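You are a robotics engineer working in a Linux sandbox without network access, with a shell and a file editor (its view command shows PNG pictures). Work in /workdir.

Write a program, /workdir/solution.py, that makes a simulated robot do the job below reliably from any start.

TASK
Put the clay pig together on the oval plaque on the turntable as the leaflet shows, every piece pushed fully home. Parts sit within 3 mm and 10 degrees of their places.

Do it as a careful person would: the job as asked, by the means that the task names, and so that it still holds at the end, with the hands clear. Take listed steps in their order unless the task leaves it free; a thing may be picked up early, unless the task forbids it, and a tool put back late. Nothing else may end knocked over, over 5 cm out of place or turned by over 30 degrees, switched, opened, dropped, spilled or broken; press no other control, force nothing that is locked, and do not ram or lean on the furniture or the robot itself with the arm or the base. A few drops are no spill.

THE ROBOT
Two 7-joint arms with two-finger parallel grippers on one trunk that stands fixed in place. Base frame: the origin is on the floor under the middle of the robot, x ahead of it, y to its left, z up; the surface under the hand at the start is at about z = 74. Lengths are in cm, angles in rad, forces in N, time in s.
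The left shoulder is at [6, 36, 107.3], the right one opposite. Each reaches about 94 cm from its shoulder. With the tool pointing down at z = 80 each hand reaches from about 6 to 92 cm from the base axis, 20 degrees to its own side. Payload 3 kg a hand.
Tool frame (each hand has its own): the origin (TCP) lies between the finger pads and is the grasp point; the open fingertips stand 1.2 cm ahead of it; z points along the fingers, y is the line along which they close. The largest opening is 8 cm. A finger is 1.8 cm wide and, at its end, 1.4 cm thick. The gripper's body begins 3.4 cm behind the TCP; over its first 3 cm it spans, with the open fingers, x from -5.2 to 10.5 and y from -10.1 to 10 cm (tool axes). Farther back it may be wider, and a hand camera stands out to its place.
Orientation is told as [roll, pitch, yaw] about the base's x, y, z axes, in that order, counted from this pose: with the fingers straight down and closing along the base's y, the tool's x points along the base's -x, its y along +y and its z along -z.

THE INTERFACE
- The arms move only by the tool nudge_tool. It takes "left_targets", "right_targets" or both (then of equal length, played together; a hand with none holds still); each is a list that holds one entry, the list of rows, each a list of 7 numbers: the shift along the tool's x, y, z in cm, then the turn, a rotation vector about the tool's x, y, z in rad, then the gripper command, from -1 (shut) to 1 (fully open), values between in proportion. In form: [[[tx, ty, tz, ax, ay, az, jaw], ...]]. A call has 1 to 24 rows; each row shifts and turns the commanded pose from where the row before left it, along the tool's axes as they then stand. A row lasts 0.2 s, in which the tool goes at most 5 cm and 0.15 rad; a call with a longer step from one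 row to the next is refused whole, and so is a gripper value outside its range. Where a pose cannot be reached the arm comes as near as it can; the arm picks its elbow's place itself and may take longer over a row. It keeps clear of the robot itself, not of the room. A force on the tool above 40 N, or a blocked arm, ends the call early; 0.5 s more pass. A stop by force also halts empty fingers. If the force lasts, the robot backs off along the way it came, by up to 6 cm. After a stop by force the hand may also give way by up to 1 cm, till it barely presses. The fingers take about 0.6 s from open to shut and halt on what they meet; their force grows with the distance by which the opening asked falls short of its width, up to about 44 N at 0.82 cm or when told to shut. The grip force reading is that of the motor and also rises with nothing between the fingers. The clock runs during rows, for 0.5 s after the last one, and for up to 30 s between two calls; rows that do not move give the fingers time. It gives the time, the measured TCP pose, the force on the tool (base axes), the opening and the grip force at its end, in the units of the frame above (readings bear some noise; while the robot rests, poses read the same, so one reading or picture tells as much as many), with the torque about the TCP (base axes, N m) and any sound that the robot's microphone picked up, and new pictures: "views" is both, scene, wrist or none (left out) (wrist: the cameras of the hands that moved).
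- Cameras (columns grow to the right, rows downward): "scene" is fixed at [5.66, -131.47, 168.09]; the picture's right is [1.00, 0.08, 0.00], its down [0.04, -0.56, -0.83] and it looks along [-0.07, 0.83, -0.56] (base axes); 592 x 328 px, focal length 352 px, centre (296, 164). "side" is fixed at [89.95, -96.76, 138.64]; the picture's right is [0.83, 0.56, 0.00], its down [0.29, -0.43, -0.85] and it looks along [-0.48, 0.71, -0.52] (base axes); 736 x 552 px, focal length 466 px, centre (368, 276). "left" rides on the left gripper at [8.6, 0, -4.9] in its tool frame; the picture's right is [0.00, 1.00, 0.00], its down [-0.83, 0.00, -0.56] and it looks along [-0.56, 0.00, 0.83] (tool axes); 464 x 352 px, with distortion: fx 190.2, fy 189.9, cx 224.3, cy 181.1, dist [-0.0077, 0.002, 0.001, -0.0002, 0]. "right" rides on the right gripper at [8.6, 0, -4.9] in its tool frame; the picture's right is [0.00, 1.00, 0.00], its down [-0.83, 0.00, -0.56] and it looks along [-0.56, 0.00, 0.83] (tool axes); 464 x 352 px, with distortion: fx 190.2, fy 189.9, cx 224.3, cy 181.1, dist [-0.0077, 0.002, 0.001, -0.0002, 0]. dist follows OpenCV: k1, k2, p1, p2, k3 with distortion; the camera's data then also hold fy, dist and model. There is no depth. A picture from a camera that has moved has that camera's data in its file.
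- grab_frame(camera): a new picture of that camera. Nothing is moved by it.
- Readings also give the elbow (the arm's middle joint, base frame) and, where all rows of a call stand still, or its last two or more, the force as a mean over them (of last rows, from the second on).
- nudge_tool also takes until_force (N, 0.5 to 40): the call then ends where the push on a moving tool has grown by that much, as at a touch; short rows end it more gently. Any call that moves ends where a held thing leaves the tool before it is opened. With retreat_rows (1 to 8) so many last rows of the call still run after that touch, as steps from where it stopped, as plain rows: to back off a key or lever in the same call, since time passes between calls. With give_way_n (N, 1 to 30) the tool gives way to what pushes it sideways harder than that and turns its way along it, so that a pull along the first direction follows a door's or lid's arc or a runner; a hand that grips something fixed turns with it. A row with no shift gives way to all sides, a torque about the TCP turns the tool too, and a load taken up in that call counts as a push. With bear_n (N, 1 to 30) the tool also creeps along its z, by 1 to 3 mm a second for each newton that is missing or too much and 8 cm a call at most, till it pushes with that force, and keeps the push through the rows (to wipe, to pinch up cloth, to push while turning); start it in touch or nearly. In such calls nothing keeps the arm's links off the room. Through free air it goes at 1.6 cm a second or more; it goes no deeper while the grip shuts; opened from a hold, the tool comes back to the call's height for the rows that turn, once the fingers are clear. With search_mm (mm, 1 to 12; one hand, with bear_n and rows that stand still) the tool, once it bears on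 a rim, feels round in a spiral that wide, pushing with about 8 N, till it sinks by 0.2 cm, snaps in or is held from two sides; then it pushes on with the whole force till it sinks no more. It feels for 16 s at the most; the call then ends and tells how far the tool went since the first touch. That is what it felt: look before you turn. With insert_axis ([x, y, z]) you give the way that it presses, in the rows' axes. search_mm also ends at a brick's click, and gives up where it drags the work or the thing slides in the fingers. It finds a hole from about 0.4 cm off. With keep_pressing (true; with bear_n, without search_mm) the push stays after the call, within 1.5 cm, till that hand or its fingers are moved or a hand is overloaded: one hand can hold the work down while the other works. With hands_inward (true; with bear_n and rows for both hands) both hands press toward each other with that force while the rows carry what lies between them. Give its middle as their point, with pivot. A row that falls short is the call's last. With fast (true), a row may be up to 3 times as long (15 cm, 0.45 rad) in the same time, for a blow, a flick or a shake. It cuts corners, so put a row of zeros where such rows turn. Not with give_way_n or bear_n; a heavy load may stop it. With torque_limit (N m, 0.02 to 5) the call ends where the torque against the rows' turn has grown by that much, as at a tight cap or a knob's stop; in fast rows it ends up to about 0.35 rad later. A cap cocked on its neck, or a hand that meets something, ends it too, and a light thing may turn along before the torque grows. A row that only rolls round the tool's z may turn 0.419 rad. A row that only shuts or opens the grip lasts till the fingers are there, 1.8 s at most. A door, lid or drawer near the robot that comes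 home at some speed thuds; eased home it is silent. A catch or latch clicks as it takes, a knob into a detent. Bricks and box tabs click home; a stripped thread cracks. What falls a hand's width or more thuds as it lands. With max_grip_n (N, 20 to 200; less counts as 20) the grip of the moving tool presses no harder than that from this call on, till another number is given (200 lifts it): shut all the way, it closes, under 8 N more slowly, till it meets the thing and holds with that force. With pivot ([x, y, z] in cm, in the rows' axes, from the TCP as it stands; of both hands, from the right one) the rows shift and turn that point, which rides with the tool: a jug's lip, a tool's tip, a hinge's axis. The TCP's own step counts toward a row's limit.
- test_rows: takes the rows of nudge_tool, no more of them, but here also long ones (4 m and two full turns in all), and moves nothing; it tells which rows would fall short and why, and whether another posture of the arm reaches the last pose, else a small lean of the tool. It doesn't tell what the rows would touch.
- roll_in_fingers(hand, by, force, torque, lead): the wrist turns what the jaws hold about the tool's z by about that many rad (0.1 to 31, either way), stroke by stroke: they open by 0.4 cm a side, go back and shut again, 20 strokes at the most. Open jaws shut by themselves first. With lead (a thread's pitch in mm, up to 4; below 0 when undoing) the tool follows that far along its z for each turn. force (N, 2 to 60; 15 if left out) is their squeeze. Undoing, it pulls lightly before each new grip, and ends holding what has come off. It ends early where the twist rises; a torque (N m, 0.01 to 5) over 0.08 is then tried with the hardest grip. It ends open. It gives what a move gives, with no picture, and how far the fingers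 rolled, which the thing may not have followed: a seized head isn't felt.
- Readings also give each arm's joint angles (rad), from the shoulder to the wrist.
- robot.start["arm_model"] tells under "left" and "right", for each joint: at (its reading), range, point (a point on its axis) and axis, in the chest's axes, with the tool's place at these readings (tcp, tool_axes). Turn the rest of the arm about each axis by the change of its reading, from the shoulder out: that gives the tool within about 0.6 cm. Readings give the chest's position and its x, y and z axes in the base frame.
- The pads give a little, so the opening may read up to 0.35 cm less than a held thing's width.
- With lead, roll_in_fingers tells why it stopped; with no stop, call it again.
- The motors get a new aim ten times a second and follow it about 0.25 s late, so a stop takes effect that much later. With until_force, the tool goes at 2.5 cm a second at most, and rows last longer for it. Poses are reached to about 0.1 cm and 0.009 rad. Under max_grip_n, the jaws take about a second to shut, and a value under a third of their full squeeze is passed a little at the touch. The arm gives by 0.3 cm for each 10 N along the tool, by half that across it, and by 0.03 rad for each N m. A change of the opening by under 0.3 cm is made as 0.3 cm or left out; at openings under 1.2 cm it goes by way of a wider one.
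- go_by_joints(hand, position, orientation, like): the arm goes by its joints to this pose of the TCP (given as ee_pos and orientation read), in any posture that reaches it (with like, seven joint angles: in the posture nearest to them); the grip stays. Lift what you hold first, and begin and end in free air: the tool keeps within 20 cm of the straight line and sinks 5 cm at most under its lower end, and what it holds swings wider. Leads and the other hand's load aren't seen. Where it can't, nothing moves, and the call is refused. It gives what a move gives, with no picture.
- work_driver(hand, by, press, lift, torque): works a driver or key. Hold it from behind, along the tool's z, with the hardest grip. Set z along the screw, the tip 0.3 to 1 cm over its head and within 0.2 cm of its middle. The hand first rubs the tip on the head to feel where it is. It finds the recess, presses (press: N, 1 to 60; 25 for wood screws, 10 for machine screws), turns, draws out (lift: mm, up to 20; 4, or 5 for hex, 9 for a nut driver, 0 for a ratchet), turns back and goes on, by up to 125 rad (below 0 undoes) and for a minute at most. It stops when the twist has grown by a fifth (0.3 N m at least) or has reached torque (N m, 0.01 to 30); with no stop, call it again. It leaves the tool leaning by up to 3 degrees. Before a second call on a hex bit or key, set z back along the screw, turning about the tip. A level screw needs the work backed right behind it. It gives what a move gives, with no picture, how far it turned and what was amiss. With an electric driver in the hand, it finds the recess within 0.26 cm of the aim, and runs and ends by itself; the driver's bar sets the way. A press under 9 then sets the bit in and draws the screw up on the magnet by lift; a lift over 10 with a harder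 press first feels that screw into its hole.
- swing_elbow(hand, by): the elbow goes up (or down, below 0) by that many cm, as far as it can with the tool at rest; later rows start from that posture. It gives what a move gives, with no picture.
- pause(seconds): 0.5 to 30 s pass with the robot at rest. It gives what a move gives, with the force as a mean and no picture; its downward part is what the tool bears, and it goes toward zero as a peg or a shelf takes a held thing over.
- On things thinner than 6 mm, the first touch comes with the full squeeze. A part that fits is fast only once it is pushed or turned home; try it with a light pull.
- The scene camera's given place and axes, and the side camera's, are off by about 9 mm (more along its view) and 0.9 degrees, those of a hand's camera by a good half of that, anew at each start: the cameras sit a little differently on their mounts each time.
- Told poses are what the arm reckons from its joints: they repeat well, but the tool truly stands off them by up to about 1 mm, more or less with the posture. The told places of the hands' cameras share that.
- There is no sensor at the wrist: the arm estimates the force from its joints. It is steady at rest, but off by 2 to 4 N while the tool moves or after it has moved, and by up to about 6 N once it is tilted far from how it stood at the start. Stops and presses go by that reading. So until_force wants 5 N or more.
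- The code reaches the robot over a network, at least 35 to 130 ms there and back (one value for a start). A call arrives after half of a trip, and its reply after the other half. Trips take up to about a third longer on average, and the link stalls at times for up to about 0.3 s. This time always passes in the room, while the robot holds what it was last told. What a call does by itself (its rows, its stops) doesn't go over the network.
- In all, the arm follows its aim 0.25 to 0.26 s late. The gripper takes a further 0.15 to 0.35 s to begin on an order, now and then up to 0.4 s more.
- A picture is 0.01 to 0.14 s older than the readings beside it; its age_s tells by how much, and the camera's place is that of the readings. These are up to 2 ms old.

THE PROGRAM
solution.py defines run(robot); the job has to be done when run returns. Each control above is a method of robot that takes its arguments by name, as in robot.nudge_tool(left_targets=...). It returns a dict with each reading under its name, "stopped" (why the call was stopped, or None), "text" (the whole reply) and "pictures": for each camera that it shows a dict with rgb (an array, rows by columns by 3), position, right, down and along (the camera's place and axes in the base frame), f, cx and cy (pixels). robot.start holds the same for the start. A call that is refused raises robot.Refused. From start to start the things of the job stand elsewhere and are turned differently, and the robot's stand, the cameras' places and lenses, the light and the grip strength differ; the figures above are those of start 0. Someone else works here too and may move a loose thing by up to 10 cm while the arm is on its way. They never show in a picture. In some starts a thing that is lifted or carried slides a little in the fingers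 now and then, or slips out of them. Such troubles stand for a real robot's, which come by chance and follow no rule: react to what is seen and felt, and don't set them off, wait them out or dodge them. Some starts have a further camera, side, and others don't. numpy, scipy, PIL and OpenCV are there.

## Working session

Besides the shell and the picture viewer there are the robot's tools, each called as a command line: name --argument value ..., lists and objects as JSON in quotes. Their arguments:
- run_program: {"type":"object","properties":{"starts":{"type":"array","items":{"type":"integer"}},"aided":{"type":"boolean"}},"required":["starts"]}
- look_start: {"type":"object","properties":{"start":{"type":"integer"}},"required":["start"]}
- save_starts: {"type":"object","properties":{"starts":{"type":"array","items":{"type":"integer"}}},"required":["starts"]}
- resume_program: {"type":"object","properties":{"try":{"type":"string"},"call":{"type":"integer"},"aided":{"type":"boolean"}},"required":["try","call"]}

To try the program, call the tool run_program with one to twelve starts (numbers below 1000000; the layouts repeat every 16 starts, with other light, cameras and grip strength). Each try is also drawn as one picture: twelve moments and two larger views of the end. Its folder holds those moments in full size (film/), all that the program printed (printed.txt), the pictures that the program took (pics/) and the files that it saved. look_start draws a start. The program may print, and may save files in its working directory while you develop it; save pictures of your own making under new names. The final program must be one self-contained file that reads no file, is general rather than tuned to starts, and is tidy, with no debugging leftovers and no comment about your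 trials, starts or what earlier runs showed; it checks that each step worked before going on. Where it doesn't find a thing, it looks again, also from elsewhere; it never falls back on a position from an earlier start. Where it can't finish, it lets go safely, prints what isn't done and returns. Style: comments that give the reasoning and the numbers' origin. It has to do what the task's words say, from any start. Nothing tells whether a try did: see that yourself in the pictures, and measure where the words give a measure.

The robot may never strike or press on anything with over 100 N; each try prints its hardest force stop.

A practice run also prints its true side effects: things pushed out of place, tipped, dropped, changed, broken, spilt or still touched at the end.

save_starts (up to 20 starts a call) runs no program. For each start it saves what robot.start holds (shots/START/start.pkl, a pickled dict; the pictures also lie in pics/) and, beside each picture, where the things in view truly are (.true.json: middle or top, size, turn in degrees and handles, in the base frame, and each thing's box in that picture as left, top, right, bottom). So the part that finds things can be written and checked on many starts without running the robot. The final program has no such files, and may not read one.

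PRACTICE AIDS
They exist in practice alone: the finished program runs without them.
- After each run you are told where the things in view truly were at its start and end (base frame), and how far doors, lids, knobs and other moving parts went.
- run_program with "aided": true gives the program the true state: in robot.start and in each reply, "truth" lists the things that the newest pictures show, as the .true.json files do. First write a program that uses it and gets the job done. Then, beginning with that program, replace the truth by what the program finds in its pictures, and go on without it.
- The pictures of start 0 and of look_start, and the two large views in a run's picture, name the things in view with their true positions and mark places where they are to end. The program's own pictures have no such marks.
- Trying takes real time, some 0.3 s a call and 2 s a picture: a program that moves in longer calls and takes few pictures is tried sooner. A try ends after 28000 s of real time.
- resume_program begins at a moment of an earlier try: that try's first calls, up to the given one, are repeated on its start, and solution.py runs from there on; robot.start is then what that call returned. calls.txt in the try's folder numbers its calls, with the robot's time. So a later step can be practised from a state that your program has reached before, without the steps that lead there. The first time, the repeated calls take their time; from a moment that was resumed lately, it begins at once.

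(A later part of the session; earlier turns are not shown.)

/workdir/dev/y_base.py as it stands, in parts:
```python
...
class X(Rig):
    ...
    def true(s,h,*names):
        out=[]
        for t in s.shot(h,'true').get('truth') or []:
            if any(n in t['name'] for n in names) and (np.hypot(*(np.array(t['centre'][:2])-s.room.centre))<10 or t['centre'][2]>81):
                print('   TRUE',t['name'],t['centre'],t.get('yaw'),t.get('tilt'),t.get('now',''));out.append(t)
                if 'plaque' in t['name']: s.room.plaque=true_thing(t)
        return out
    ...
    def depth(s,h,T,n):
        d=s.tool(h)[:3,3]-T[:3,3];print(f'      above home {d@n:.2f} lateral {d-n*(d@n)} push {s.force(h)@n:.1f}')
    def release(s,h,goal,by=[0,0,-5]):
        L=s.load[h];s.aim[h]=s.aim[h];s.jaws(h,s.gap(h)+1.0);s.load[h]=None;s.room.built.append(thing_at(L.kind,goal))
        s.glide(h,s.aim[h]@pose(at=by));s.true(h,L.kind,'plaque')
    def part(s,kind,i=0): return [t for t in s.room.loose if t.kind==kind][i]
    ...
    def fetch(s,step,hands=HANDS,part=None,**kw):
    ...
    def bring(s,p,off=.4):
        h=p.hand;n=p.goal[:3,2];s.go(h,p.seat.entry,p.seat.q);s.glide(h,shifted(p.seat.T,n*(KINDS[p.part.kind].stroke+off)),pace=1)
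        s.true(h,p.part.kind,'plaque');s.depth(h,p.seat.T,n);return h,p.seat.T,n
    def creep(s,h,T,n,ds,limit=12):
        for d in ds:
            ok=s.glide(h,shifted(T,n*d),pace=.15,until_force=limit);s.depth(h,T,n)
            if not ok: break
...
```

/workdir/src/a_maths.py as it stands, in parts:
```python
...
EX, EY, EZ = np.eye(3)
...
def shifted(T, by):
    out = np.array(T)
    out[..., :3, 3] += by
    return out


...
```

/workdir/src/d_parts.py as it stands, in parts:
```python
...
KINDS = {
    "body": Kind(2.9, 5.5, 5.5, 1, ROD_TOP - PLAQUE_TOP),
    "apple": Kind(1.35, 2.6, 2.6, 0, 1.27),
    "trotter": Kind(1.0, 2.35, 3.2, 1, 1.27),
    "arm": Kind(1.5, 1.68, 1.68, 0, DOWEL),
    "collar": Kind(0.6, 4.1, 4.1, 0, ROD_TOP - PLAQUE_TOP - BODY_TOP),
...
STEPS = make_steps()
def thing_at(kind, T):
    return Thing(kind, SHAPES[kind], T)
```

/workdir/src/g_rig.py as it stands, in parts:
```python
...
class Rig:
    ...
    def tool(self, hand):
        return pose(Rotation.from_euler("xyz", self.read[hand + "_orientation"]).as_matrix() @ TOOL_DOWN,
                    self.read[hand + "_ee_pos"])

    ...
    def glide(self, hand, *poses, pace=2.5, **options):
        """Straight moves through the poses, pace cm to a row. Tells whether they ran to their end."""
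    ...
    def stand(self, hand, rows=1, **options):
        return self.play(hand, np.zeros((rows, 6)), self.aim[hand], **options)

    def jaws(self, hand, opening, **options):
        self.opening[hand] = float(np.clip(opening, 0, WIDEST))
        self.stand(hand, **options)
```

```bash
cd /workdir; ./lastlog
```

```text
#1    2.0 r go_by  -> [37.97, -36.0, 107.96] F[0.0, 1.3, 0.5] M[0.17, 0.06, 0.22] g8.01/0.1 
== body left phi 45.0
#2    4.8 l nudge 1r [0. 0. 0.] j7.1  -> [47.64, 28.97, 113.77] F[-0.3, 0.34, 0.93] M[-0.1, 0.09, -0.05] g7.11/0.1 
#3    7.8 l go_by  -> [72.19, 23.22, 83.56] F[-0.4, 2.3, 0.0] M[-0.18, -0.12, 0.27] g7.11/0.0 
#4    9.1 l nudge 4r [-3.89  0.    3.89] j7.1  -> [72.23, 23.14, 77.98] F[1.6, 5.4, 0.7] M[-0.48, 0.07, 0.44] g7.11/0.1 
#6   10.9 l nudge 1r [0. 0. 0.] j0.0  -> [72.21, 23.23, 77.96] F[1.82, 5.33, 1.0] M[-0.43, 0.02, 0.43] g5.43/43.5 
#8   12.6 l nudge 5r [ 6.72  0.   -6.72] j0.0  -> [72.17, 23.26, 87.52] F[1.7, 5.1, -2.8] M[-0.43, 0.16, 0.09] g5.43/43.1 
   TRUE clay pig body [72.0, 23.1, 87.2] -90.0 0 
#10   14.0 l go_by  -> [67.85, 2.66, 107.45] F[-0.4, 3.8, -2.5] M[-0.38, -0.07, 0.3] g5.43/43.5 
#11   15.0 l go_by  -> [66.39, 0.17, 96.62] F[0.6, 1.7, -3.1] M[-0.27, 0.23, 0.14] g5.43/43.3 
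#12   16.2 l nudge 3r [-1.48  0.    1.48] j0.0  -> [66.43, 0.18, 94.45] F[1.4, 1.6, -1.8] M[-0.19, 0.16, 0.23] g5.43/43.7 
   TRUE clay pig body [66.3, 0.0, 94.1] -90.0 0 
   TRUE oval clay plaque [65.1, 0.0, 85.9] -90.0 0 
      above home 9.08 lateral [ 0.01 -0.03  0.  ] push -1.8
#14   17.8 l nudge 5r [-0.48  0.    0.48] j0.0 {'until_force': 12} -> [66.37, 0.22, 93.75] F[1.0, 2.7, -0.2] M[-0.11, 0.06, 0.41] g5.43/43.9 
      above home 8.38 lateral [-0.05  0.01  0.  ] push -0.2
#15   19.0 l nudge 3r [-0.28  0.    0.28] j0.0 {'until_force': 12} -> [66.4, 0.23, 93.37] F[-0.3, 2.3, 0.4] M[-0.13, 0.04, 0.49] g5.43/43.2 
      above home 8.00 lateral [-0.02  0.02  0.  ] push 0.4
#16   21.0 l nudge 7r [-0.71  0.    0.71] j0.0 {'until_force': 12} -> [66.4, 0.25, 92.36] F[-2.3, 3.5, 0.1] M[-0.12, -0.32, 0.56] g5.43/43.8 
      above home 6.99 lateral [-0.02  0.04  0.  ] push 0.1
#17   24.4 l nudge 14r [-1.41  0.    1.41] j0.0 {'until_force': 12} -> [66.41, 0.16, 90.4] F[0.0, 2.6, -2.0] M[-0.23, -0.05, 0.36] g5.43/43.5 
      above home 5.03 lateral [-0.01 -0.05  0.  ] push -2.0
#18   27.7 l nudge 14r [-1.41  0.    1.41] j0.0 {'until_force': 12} -> [66.44, 0.2, 88.46] F[-0.1, 3.8, 0.3] M[-0.15, -0.12, 0.37] g5.43/43.9 
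      above home 3.09 lateral [ 0.02 -0.01  0.  ] push 0.3
#19   30.5 l nudge 11r [-1.06  0.    1.06] j0.0 {'until_force': 12} -> [66.42, 0.24, 86.9] F[0.9, 4.0, -1.7] M[-0.32, -0.04, 0.44] g5.43/43.9 
      above home 1.53 lateral [-0.    0.03  0.  ] push -1.7
#20   32.1 l nudge 5r [-0.49  0.    0.49] j0.0 {'until_force': 12} -> [66.38, 0.2, 86.15] F[-0.8, 3.2, -1.0] M[-0.2, -0.1, 0.39] g5.43/43.9 
      above home 0.78 lateral [-0.04 -0.01  0.  ] push -1.0
#21   33.2 l nudge 3r [-0.28  0.    0.28] j0.0 {'until_force': 12} -> [66.36, 0.19, 85.8] F[-0.9, 3.7, 0.4] M[-0.19, -0.22, 0.48] g5.43/43.6 
      above home 0.43 lateral [-0.06 -0.02  0.  ] push 0.4
#22   34.4 l nudge 3r [-0.28  0.    0.28] j0.0 {'until_force': 12} -> [66.38, 0.17, 85.37] F[-0.6, 2.5, -0.4] M[-0.09, -0.08, 0.45] g5.43/44.1 
      above home 0.00 lateral [-0.04 -0.04 -0.  ] push -0.4
#23   35.4 l nudge 2r [-0.21  0.    0.21] j0.0 {'until_force': 12} -> [66.45, 0.18, 85.38] F[-0.5, 1.8, 3.9] M[-0.28, -0.07, 0.39] g5.43/43.0 
      above home 0.01 lateral [ 0.03 -0.03  0.  ] push 3.9
   TRUE clay pig body [66.3, 0.0, 85.0] -90.0 0 
   TRUE oval clay plaque [65.1, 0.0, 85.9] -90.0 0 
#25   52.2 l nudge 10r [0. 0. 0.] j0.0 {'bear_n': 15, 'insert_axis': [-0.71, 0.0, 0.71], 'search_mm': 3} -> [66.44, -0.12, 85.37] F[0.54, 2.81, 6.72] M[-0.16, 0.3, 0.29] g5.43/43.8 the left tool went since the first touch: [-0.02, -0.32, 0.0]
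      above home 0.00 lateral [ 0.02 -0.33 -0.  ] push 6.7
   TRUE clay pig body [66.3, -0.3, 85.0] -90.0 0 
   TRUE oval clay plaque [65.2, -0.3, 85.9] -92.0 0 
#27   54.1 l nudge 1r [0. 0. 0.] j6.4  -> [66.43, -0.12, 85.36] F[2.03, 3.05, 1.0] M[-0.14, 0.26, 0.29] g6.42/0.0 
#28   55.1 l nudge 2r [-0.  0. -5.] j6.4  -> [68.05, 2.91, 88.63] F[-0.3, 2.6, 0.4] M[-0.2, -0.02, 0.13] g6.42/0.0 
   TRUE clay pig body [66.3, -0.3, 85.0] -90.0 0 
   TRUE oval clay plaque [65.1, -0.3, 85.9] -92.0 0 
== apple left phi 0.0
#30   58.6 l nudge 1r [0. 0. 0.] j4.2  -> [68.06, 2.89, 88.65] F[-0.04, 2.47, 0.7] M[-0.18, -0.06, 0.11] g4.23/0.0 
#31   61.2 l go_by  -> [73.25, 13.91, 89.08] F[0.6, 1.9, 1.6] M[-0.32, -0.19, 0.1] g4.23/0.2 
#32   63.8 l go_by  -> [77.25, 25.72, 90.97] F[-1.9, 1.2, 0.0] M[-0.19, -0.29, 0.23] g4.23/0.1 
#33   66.3 l go_by  -> [79.72, 37.88, 94.41] F[-2.4, -0.8, -0.7] M[-0.07, -0.34, 0.02] g4.23/0.0 
#34   67.3 l go_by  -> [79.68, 37.9, 82.51] F[-1.6, 2.1, -0.2] M[-0.32, -0.04, 0.08] g4.23/0.0 
#35   68.7 l nudge 4r [0.  0.  5.5] j4.2  -> [79.74, 37.96, 76.9] F[-1.7, 1.6, -0.9] M[-0.37, 0.06, 0.1] g4.23/0.0 
#37   70.5 l nudge 1r [0. 0. 0.] j0.0  -> [79.69, 37.94, 76.83] F[-1.73, 3.05, -0.59] M[-0.51, -0.07, 0.18] g2.49/43.7 
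#39   72.1 l nudge 5r [ 0.   0.  -9.5] j0.0  -> [79.65, 37.87, 86.28] F[-1.8, 1.8, -1.3] M[-0.27, -0.04, 0.13] g2.49/44.0 
   TRUE clay apple [79.7, 37.9, 85.6] 115.0 0 
#41   74.8 l go_by  -> [64.89, -6.07, 99.94] F[-1.2, 0.9, -1.9] M[-0.12, 0.12, 0.28] g2.49/44.1 
#42   75.9 l go_by  -> [64.87, -6.08, 87.99] F[-0.2, -0.2, -0.9] M[-0.08, 0.2, 0.27] g2.49/44.1 
#43   77.0 l nudge 3r [0.  0.  2.1] j0.0  -> [64.87, -6.05, 85.83] F[-0.9, 2.4, 0.1] M[-0.38, -0.05, 0.14] g2.49/43.9 
   TRUE clay apple [64.9, -6.0, 85.1] 148.0 0 
   TRUE oval clay plaque [65.1, -0.3, 85.9] -92.0 0 
      above home 1.64 lateral [-0.03 -0.01  0.  ] push 0.1
#45   78.5 l nudge 4r [0.   0.   0.57] j0.0 {'until_force': 12} -> [64.89, -6.02, 85.3] F[-0.7, 2.3, -0.3] M[-0.29, 0.05, 0.29] g2.49/44.6 
      above home 1.11 lateral [-0.01  0.02  0.  ] push -0.3
#46   79.5 l nudge 2r [0.  0.  0.3] j0.0 {'until_force': 12} -> [64.93, -6.0, 85.03] F[0.0, 2.2, 0.3] M[-0.35, 0.05, 0.2] g2.49/43.7 
      above home 0.84 lateral [0.03 0.04 0.  ] push 0.3
#47   80.4 l nudge 2r [0.  0.  0.3] j0.0 {'until_force': 12} -> [64.87, -6.0, 84.74] F[1.1, 2.7, -0.2] M[-0.4, 0.17, 0.2] g2.49/44.4 
      above home 0.55 lateral [-0.03  0.04  0.  ] push -0.2
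#48   81.4 l nudge 2r [0.  0.  0.3] j0.0 {'until_force': 12} -> [64.89, -6.02, 84.35] F[0.3, 0.1, -1.2] M[-0.05, 0.29, 0.3] g2.49/44.3 
      above home 0.16 lateral [-0.01  0.02  0.  ] push -1.2
#49   82.4 l nudge 2r [0.  0.  0.2] j0.0 {'until_force': 12} -> [64.89, -6.01, 84.23] F[0.3, -0.2, -1.2] M[-0.04, 0.2, 0.34] g2.49/43.6 
      above home 0.04 lateral [-0.01  0.03  0.  ] push -1.2
#50   83.4 l nudge 2r [0.  0.  0.3] j0.0 {'until_force': 12} -> [64.99, -6.06, 84.22] F[-1.0, 1.7, 3.2] M[-0.2, 0.1, 0.33] g2.49/44.3 
      above home 0.03 lateral [ 0.09 -0.02  0.  ] push 3.2
   TRUE clay apple [65.0, -6.0, 83.5] 148.0 0 
   TRUE oval clay plaque [65.2, -0.3, 85.9] -92.0 0 
#52  100.2 l nudge 10r [0. 0. 0.] j0.0 {'bear_n': 15, 'insert_axis': [0.0, 0.0, 1.0], 'search_mm': 3} -> [64.99, -6.26, 84.2] F[-0.66, 1.25, 7.02] M[-0.14, 0.12, 0.08] g2.49/44.0 the left tool went since the first touch: [0.0, -0.23, -0.01]
      above home 0.01 lateral [ 0.09 -0.22  0.  ] push 7.0
   TRUE clay apple [65.0, -6.3, 83.5] 147.0 0 
   TRUE oval clay plaque [65.0, -0.5, 85.9] -90.0 0 
#54  101.7 l nudge 1r [0. 0. 0.] j3.5  -> [64.95, -6.26, 84.2] F[-0.68, 2.85, -1.44] M[-0.27, 0.06, 0.01] g3.51/0.0 
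#55  102.7 l nudge 2r [ 0.  0. -5.] j3.5  -> [64.83, -6.4, 88.65] F[-1.9, 1.8, -2.3] M[-0.28, 0.04, 0.13] g3.51/0.0 
   TRUE clay apple [65.0, -6.3, 83.5] 147.0 0 
   TRUE oval clay plaque [65.0, -0.5, 85.9] -91.0 0 
== trotter left phi 0.0
#57  104.0 l nudge 1r [0. 0. 0.] j4.0  -> [64.83, -6.31, 88.69] F[-1.11, 2.16, -1.68] M[-0.3, 0.06, 0.15] g3.9/0.0 
#58  105.1 l go_by  -> [64.82, -6.28, 100.56] F[-0.9, 0.7, -1.3] M[-0.22, 0.01, 0.21] g3.9/0.1 
#59  107.5 l go_by  -> [56.97, 40.57, 82.21] F[0.7, 0.1, 0.8] M[-0.15, 0.1, 0.11] g3.9/0.0 
#60  108.9 l nudge 4r [0.  0.  5.5] j4.0  -> [57.0, 40.54, 76.66] F[-0.5, 0.4, 0.4] M[-0.12, 0.1, 0.14] g3.9/0.0 
#62  110.2 l nudge 1r [0. 0. 0.] j0.0  -> [56.98, 40.55, 76.61] F[-0.72, -0.06, 0.3] M[-0.1, 0.08, 0.12] g2.25/44.0 
#64  111.8 l nudge 5r [ 0.   0.  -9.5] j0.0  -> [56.92, 40.54, 86.11] F[-0.5, 2.4, -2.5] M[-0.37, 0.07, -0.02] g2.25/44.4 
   TRUE clay trotter [56.4, 40.8, 85.5] 61.0 0 
#66  114.0 l go_by  -> [64.2, 19.62, 92.28] F[-0.5, 1.0, -0.8] M[-0.25, 0.21, 0.0] g2.25/44.2 
#67  116.0 l go_by  -> [60.82, -3.04, 99.74] F[-1.5, 2.7, 0.8] M[-0.3, 0.05, 0.18] g2.25/44.2 
#68  117.1 l go_by  -> [60.8, -3.06, 87.84] F[-1.5, 1.8, 0.5] M[-0.15, -0.08, 0.28] g2.25/44.6 
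#69  118.3 l nudge 3r [0.  0.  2.1] j0.0  -> [60.78, -3.06, 85.7] F[-1.9, 1.4, -0.6] M[-0.15, -0.12, 0.19] g2.25/43.5 
   TRUE clay trotter [61.3, -3.1, 85.0] -91.0 0 
   TRUE oval clay plaque [65.0, -0.5, 85.9] -91.0 0 
      above home 1.66 lateral [-0.03 -0.01  0.  ] push -0.6
#71  119.8 l nudge 4r [0.   0.   0.57] j0.0 {'until_force': 12} -> [60.79, -3.05, 85.17] F[-2.5, 1.4, -1.0] M[-0.19, -0.19, 0.18] g2.25/43.7 
      above home 1.13 lateral [-0.02 -0.    0.  ] push -1.0
#72  120.7 l nudge 2r [0.  0.  0.3] j0.0 {'until_force': 12} -> [60.77, -3.04, 84.87] F[-0.8, 0.2, 0.3] M[-0.03, -0.12, 0.21] g2.25/44.1 
      above home 0.83 lateral [-0.04  0.01  0.  ] push 0.3
#73  121.7 l nudge 2r [0.  0.  0.3] j0.0 {'until_force': 12} -> [60.79, -3.05, 84.57] F[0.2, 0.5, -0.4] M[-0.14, 0.03, 0.27] g2.25/44.5 
      above home 0.53 lateral [-0.02 -0.    0.  ] push -0.4
#74  122.7 l nudge 2r [0.  0.  0.3] j0.0 {'until_force': 12} -> [60.78, -3.01, 84.25] F[-0.3, 1.4, -0.3] M[-0.26, -0.03, 0.33] g2.25/43.9 
      above home 0.21 lateral [-0.03  0.04  0.  ] push -0.3
#75  123.6 l nudge 2r [0.  0.  0.2] j0.0 {'until_force': 12} -> [60.8, -3.04, 84.01] F[-1.6, 0.8, 0.0] M[-0.13, -0.13, 0.25] g2.25/44.2 
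      above home -0.03 lateral [-0.01  0.01  0.  ] push 0.0
#76  124.6 l nudge 2r [0.  0.  0.3] j0.0 {'until_force': 12} -> [60.83, -3.08, 84.0] F[-1.9, 1.3, 3.9] M[-0.16, -0.09, 0.27] g2.25/44.0 
      above home -0.04 lateral [ 0.02 -0.03  0.  ] push 3.9
   TRUE clay trotter [61.3, -3.1, 83.3] -91.0 0 
   TRUE oval clay plaque [65.0, -0.5, 85.9] -91.0 0 
#78  141.7 l nudge 10r [0. 0. 0.] j0.0 {'bear_n': 15, 'insert_axis': [0.0, 0.0, 1.0], 'search_mm': 3} -> [61.18, -3.05, 84.0] F[-1.0, 0.91, 7.29] M[-0.44, -0.04, 0.09] g2.25/43.9 the left tool went since the first touch: [0.31, 0.06, -0.01]
      above home -0.04 lateral [ 0.37 -0.    0.  ] push 7.3
   TRUE clay trotter [61.7, -3.1, 83.3] -92.0 0 
   TRUE oval clay plaque [65.2, -0.4, 85.9] -89.0 0 
#80  143.3 l nudge 1r [0. 0. 0.] j3.2  -> [61.16, -3.03, 84.0] F[-1.93, 2.11, 1.24] M[-0.4, -0.12, 0.11] g3.24/0.0 
#81  144.5 l nudge 3r [-0. -0. -5.] j3.2  -> [61.22, -2.85, 88.53] F[-0.5, 2.4, -1.5] M[-0.34, 0.14, 0.04] g3.24/0.0 
   TRUE clay trotter [61.7, -3.1, 83.3] -92.0 0 
   TRUE oval clay plaque [65.2, -0.4, 85.9] -89.0 0 
```

```bash
cd /workdir; sed -n '72,80p' runs/010_start0/calls.txt | cut -c1-200; cat > dev/e8.py <<'E'
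def run(robot):
    x=X(robot,0);h='left';T=x.tool(h);n=EZ;x.aim[h]=T
    for push in(0,.35,.7,1.0):
        x.glide(h,shifted(T,-n*push),pace=.1);x.stand(h,4);x.depth(h,T,n)
        x.glide(h,shifted(T,n*.5),pace=.1);x.stand(h,3);x.depth(h,T,n);x.true(h,'trotter','plaque')
E
./build_x e8
```

```text
72 120.7 s nudge_tool
73 121.7 s nudge_tool
74 122.7 s nudge_tool
75 123.6 s nudge_tool
76 124.6 s nudge_tool
77 124.7 s grab_frame
78 141.7 s nudge_tool
79 141.8 s grab_frame
80 143.3 s nudge_tool
```

resume_program --try "010_start0" --call 75 --aided true

```text
start 0: the program ran to its end; ended at 155 s after 20 calls; force stops 0; side effects: pig foot0 is still touched; picture: runs/011_start0/film.png
truly, at the start (base frame, cm): clay arm middle [47.9, -26.5, 76.0], turned -102.0 degrees; clay arm middle [75.4, -32.4, 75.7], turned 146.0 degrees; curly clay tail middle [80.6, -3.2, 75.6], turned -109.0 degrees; clay pig body middle [72.1, 23.0, 77.6], turned -90.0 degrees; clay collar middle [73.7, 15.0, 75.4], turned 116.0 degrees; clay snout middle [51.2, -22.8, 76.2], turned 179.0 degrees; pointed clay hat middle [52.6, -29.5, 76.9], turned -30.0 degrees; clay ear middle [76.0, -39.6, 75.5], turned 124.0 degrees; clay ear middle [75.7, -36.0, 75.5], turned 17.0 degrees; clay pig head middle [72.1, 34.0, 77.2], turned -90.0 degrees; clay trotter middle [56.5, 40.8, 75.9], turned 61.0 degrees; clay trotter middle [79.7, 8.4, 75.9], turned -107.0 degrees; clay apple middle [79.7, 37.9, 76.1], turned 115.0 degrees; oval clay plaque middle [65.1, 0.0, 85.9], turned -90.0 degrees; figure turntable plate middle [65.1, 0.0, 80.3], turned to 0.0 degrees (shut 0.0, open 360.0); dowel block middle [64.1, -28.0, 75.8], turned -90.0 degrees
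truly, at the end (base frame, cm): clay arm middle [47.9, -26.5, 76.0], turned -102.0 degrees; clay arm middle [75.4, -32.4, 75.7], turned 146.0 degrees; curly clay tail middle [80.6, -3.2, 75.6], turned -108.0 degrees; clay pig body middle [66.2, -0.6, 85.0], turned -90.0 degrees; clay snout middle [51.2, -22.8, 76.2], turned 179.0 degrees; pointed clay hat middle [52.6, -29.5, 76.9], turned -30.0 degrees; clay ear middle [76.0, -39.6, 75.5], turned 125.0 degrees; clay ear middle [75.7, -36.0, 75.5], turned 17.0 degrees; clay pig head middle [72.2, 34.0, 77.2], turned -90.0 degrees; clay trotter middle [61.3, -3.0, 83.8], turned -91.0 degrees; clay trotter middle [79.7, 8.4, 75.9], turned -107.0 degrees; clay apple middle [64.9, -6.3, 83.5], turned 146.0 degrees; oval clay plaque middle [65.0, -0.5, 85.9], turned -91.0 degrees; figure turntable plate middle [65.1, 0.0, 80.3], turned to -4.3 degrees (shut 0.0, open 360.0); figure turntable middle [65.1, 0.0, 77.1], turned -90.0 degrees; figure ware board middle [65.1, 0.0, 74.4], turned -90.0 degrees
truly, parts that move: figure turntable plate turns from 0 (shut) to 360 (open) degrees: 0 at the start, -4.5 to 0.1 on the way, -4.3 at the end
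```

```bash
cd /workdir; ./lastlog
```

```text
#1  124.4 l nudge 1r [0. 0. 0.] j0.0  -> [60.76, -3.06, 84.02] F[-1.55, 0.82, 0.1] M[-0.13, -0.11, 0.23] g2.25/43.4 
#2  125.8 l nudge 4r [0. 0. 0.] j0.0  -> [60.77, -3.06, 84.02] F[-1.51, 0.82, 0.05] M[-0.15, -0.16, 0.26] g2.25/43.8 
      above home -0.01 lateral [0. 0. 0.] push 0.1
#3  127.6 l nudge 6r [ 0.   0.  -0.5] j0.0  -> [60.77, -3.03, 84.49] F[-2.7, 0.9, -2.1] M[-0.17, -0.21, -0.04] g2.25/44.1 
#4  128.7 l nudge 3r [0. 0. 0.] j0.0  -> [60.77, -3.03, 84.49] F[-2.97, 1.01, -1.9] M[-0.18, -0.21, -0.02] g2.25/44.1 
      above home 0.46 lateral [0.   0.03 0.  ] push -1.9
   TRUE clay trotter [61.3, -3.0, 83.8] -91.0 0 
   TRUE oval clay plaque [65.0, -0.5, 85.9] -91.0 0 
#6  131.2 l nudge 9r [-0.   -0.    0.85] j0.0  -> [60.87, -3.12, 84.02] F[-0.9, 1.8, 3.0] M[-0.23, 0.0, 0.12] g2.25/43.9 
#7  132.6 l nudge 4r [0. 0. 0.] j0.0  -> [60.88, -3.13, 84.02] F[-0.6, 1.5, 2.71] M[-0.22, 0.01, 0.13] g2.25/44.1 
      above home -0.01 lateral [ 0.11 -0.07  0.  ] push 2.7
#8  134.9 l nudge 9r [ 0.    0.   -0.85] j0.0  -> [60.76, -3.03, 84.53] F[-0.2, 0.4, -1.1] M[-0.01, 0.0, 0.02] g2.25/43.4 
#9  136.1 l nudge 3r [0. 0. 0.] j0.0  -> [60.76, -3.02, 84.53] F[-0.12, 0.58, -1.06] M[-0.02, 0.0, 0.0] g2.25/43.9 
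      above home 0.50 lateral [-0.01  0.04  0.  ] push -1.1
   TRUE clay trotter [61.3, -3.0, 83.9] -91.0 0 
   TRUE oval clay plaque [65.0, -0.5, 85.9] -91.0 0 
#11  139.4 l nudge 13r [-0.  -0.   1.2] j0.0  -> [60.87, -3.14, 83.98] F[-2.3, 1.5, 11.6] M[-0.24, -0.01, 0.18] g2.25/44.1 
#12  140.8 l nudge 4r [0. 0. 0.] j0.0  -> [60.88, -3.15, 83.98] F[-1.99, 1.47, 11.41] M[-0.21, -0.05, 0.18] g2.25/43.6 
      above home -0.05 lateral [ 0.11 -0.09  0.  ] push 11.4
#13  143.9 l nudge 13r [ 0.   0.  -1.2] j0.0  -> [60.79, -3.06, 84.55] F[-0.5, 0.8, 0.0] M[-0.2, 0.12, 0.04] g2.25/43.9 
#14  145.1 l nudge 3r [0. 0. 0.] j0.0  -> [60.79, -3.07, 84.55] F[-0.54, 0.61, -0.01] M[-0.2, 0.09, 0.03] g2.25/43.9 
      above home 0.52 lateral [ 0.02 -0.01  0.  ] push -0.0
   TRUE clay trotter [61.3, -3.1, 83.9] -91.0 0 
   TRUE oval clay plaque [65.0, -0.5, 85.9] -91.0 0 
#16  148.9 l nudge 16r [-0.  -0.   1.5] j0.0  -> [60.93, -3.22, 83.98] F[-2.6, 1.5, 15.3] M[-0.22, 0.06, 0.38] g2.25/43.9 
#17  150.3 l nudge 4r [0. 0. 0.] j0.0  -> [60.95, -3.22, 83.98] F[-2.34, 1.38, 15.43] M[-0.21, 0.07, 0.35] g2.25/43.8 
      above home -0.05 lateral [ 0.18 -0.16  0.  ] push 15.4
#18  154.1 l nudge 16r [ 0.   0.  -1.5] j0.0  -> [60.81, -3.02, 84.48] F[-0.2, 0.1, -1.5] M[-0.15, -0.02, 0.03] g2.25/43.9 
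#19  155.3 l nudge 3r [0. 0. 0.] j0.0  -> [60.81, -3.03, 84.48] F[-0.09, 0.12, -1.64] M[-0.15, -0.01, 0.02] g2.25/44.0 
      above home 0.45 lateral [0.04 0.03 0.  ] push -1.6
   TRUE clay trotter [61.3, -3.0, 83.8] -91.0 0 
   TRUE oval clay plaque [65.0, -0.5, 85.9] -91.0 0 
```

```bash
cd /workdir
for r in 010_start0 011_start0; do ls -la --time-style=full-iso runs/$r | awk '{print $7,$9}' ; ls -la --time-style=full-iso runs/$r/pics/*.png | awk '{print $7,$9}' | cut -c1-8,19-60 | tr '\n' ' '; done; nproc; uptime
```

```text
 
07:53:31.009242906 .
07:54:35.169245974 ..
00:00:00.000000000 calls.txt
07:53:30.997242906 film
00:00:00.000000000 film.png
07:53:22.385242494 log.pkl
07:53:22.385242494 log.txt
07:53:22.374302121 pics
07:49:43.845232047 printed.txt
07:49:43.342072258 solution.py
00:00:00 runs/010_start0/pics/000_left.png 00:00:00 runs/010_start0/pics/000_right.png 00:00:00 runs/010_start0/pics/000_scene.png 00:00:00 runs/010_start0/pics/000_side.png 00:00:00 runs/010_start0/pics/006_left.png 00:00:00 runs/010_start0/pics/008_left.png 00:00:00 runs/010_start0/pics/010_left.png 00:00:00 runs/010_start0/pics/015_left.png 00:00:00 runs/010_start0/pics/029_left.png 00:00:00 runs/010_start0/pics/032_left.png 00:00:00 runs/010_start0/pics/035_left.png 00:00:00 runs/010_start0/pics/044_left.png 00:00:00 runs/010_start0/pics/047_left.png 00:00:00 runs/010_start0/pics/049_left.png 00:00:00 runs/010_start0/pics/054_left.png 00:00:00 runs/010_start0/pics/062_left.png 00:00:00 runs/010_start0/pics/065_left.png 00:00:00 runs/010_start0/pics/068_left.png 00:00:00 runs/010_start0/pics/074_left.png 00:00:00 runs/010_start0/pics/076_left.png 00:00:00 runs/010_start0/pics/078_left.png 00:00:00 runs/010_start0/pics/084_left.png 00:00:00 runs/010_start0/pics/092_left.png 00:00:00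 runs/010_start0/pics/095_left.png 00:00:00 runs/010_start0/pics/098_left.png  
07:58:52.365258269 .
07:54:35.169245974 ..
00:00:00.000000000 calls.txt
07:58:52.357258269 film
00:00:00.000000000 film.png
07:58:30.764124257 log.pkl
07:58:30.764124257 log.txt
07:58:30.756915886 pics
07:54:35.690412700 printed.txt
07:54:35.172322418 solution.py
00:00:00 runs/011_start0/pics/097_left.png 00:00:00 runs/011_start0/pics/103_left.png 00:00:00 runs/011_start0/pics/109_left.png 00:00:00 runs/011_start0/pics/115_left.png 2
 07:59:07 up 49 min,  0 users,  load average: 0.00, 0.05, 0.07
```

```bash
cd /workdir
cat > dev/e8.py <<'E'
def run(robot):
    x=X(robot,0);h='left';R=x.room
    x.true(h,'plaque')
    for st,part in[(0,x.part('body')),(1,x.part('apple')),(2,x.part('trotter',0))]:
        R.loose.remove(part);R.built.append(thing_at(part.kind,R.plaque.T@STEPS[st][1]))
    x.jaws(h,3.3);x.glide(h,shifted(x.aim[h],6*EZ))
    p=x.fetch(4,['right'],x.part('arm',0));h,T,n=x.bring(p)
    x.creep(h,T,n,[1.1,.9,.6,.3,0,-.2],8);x.true(h,'arm','plaque','body')
    x.release(h,p.goal)
    for st in(6,8,10,12):
        p=x.fetch(st);h,T,n=x.bring(p);k=KINDS[p.part.kind].stroke
        x.creep(h,T,n,[k-.2,k-.5,.3,0,-.2],8);x.true(h,p.part.kind,'plaque')
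        x.release(h,p.goal)
    x.true(h,'clay')
E
./build_x e8
```

```text
(no output)
```

resume_program --try "010_start0" --call 75 --aided true

```text
start 0: the program ran to its end; ended at 272 s after 120 calls; force stops 0; side effects: none; picture: runs/012_start0/film.png
truly, at the start (base frame, cm): clay arm middle [47.9, -26.5, 76.0], turned -102.0 degrees; clay arm middle [75.4, -32.4, 75.7], turned 146.0 degrees; curly clay tail middle [80.6, -3.2, 75.6], turned -109.0 degrees; clay pig body middle [72.1, 23.0, 77.6], turned -90.0 degrees; clay collar middle [73.7, 15.0, 75.4], turned 116.0 degrees; clay snout middle [51.2, -22.8, 76.2], turned 179.0 degrees; pointed clay hat middle [52.6, -29.5, 76.9], turned -30.0 degrees; clay ear middle [76.0, -39.6, 75.5], turned 124.0 degrees; clay ear middle [75.7, -36.0, 75.5], turned 17.0 degrees; clay pig head middle [72.1, 34.0, 77.2], turned -90.0 degrees; clay trotter middle [56.5, 40.8, 75.9], turned 61.0 degrees; clay trotter middle [79.7, 8.4, 75.9], turned -107.0 degrees; clay apple middle [79.7, 37.9, 76.1], turned 115.0 degrees; oval clay plaque middle [65.1, 0.0, 85.9], turned -90.0 degrees; figure turntable plate middle [65.1, 0.0, 80.3], turned to 0.0 degrees (shut 0.0, open 360.0); dowel block middle [64.1, -28.0, 75.8], turned -90.0 degrees
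truly, at the end (base frame, cm): clay arm middle [64.2, -2.8, 86.1], turned -102.0 degrees; clay arm middle [75.4, -32.4, 75.7], turned 146.0 degrees; curly clay tail middle [80.6, -3.2, 75.6], turned -109.0 degrees; clay pig body middle [66.3, -0.4, 85.0], turned -88.0 degrees; clay collar middle [66.2, -0.5, 88.3], turned -27.0 degrees; clay snout middle [51.2, -22.8, 76.2], turned 179.0 degrees; pointed clay hat middle [66.3, -0.4, 94.4], turned -118.0 degrees; clay ear middle [76.0, -39.6, 75.5], turned 124.0 degrees; clay ear middle [66.3, -3.1, 93.0], turned 91.0 degrees; clay pig head middle [66.3, -0.4, 91.2], turned -89.0 degrees; clay trotter middle [61.5, -3.2, 83.3], turned -88.0 degrees; clay trotter middle [79.7, 8.4, 75.9], turned -107.0 degrees; clay apple middle [65.3, -6.2, 83.5], turned 150.0 degrees; oval clay plaque middle [65.1, -0.5, 85.9], turned -88.0 degrees; figure turntable plate middle [65.1, 0.0, 80.3], turned to -0.8 degrees (shut 0.0, open 360.0); figure turntable middle [65.1, 0.0, 77.1], turned -90.0 degrees
truly, parts that move: figure turntable plate turns from 0 (shut) to 360 (open) degrees: 0 at the start, -5.4 to 0 on the way, -0.8 at the end
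```

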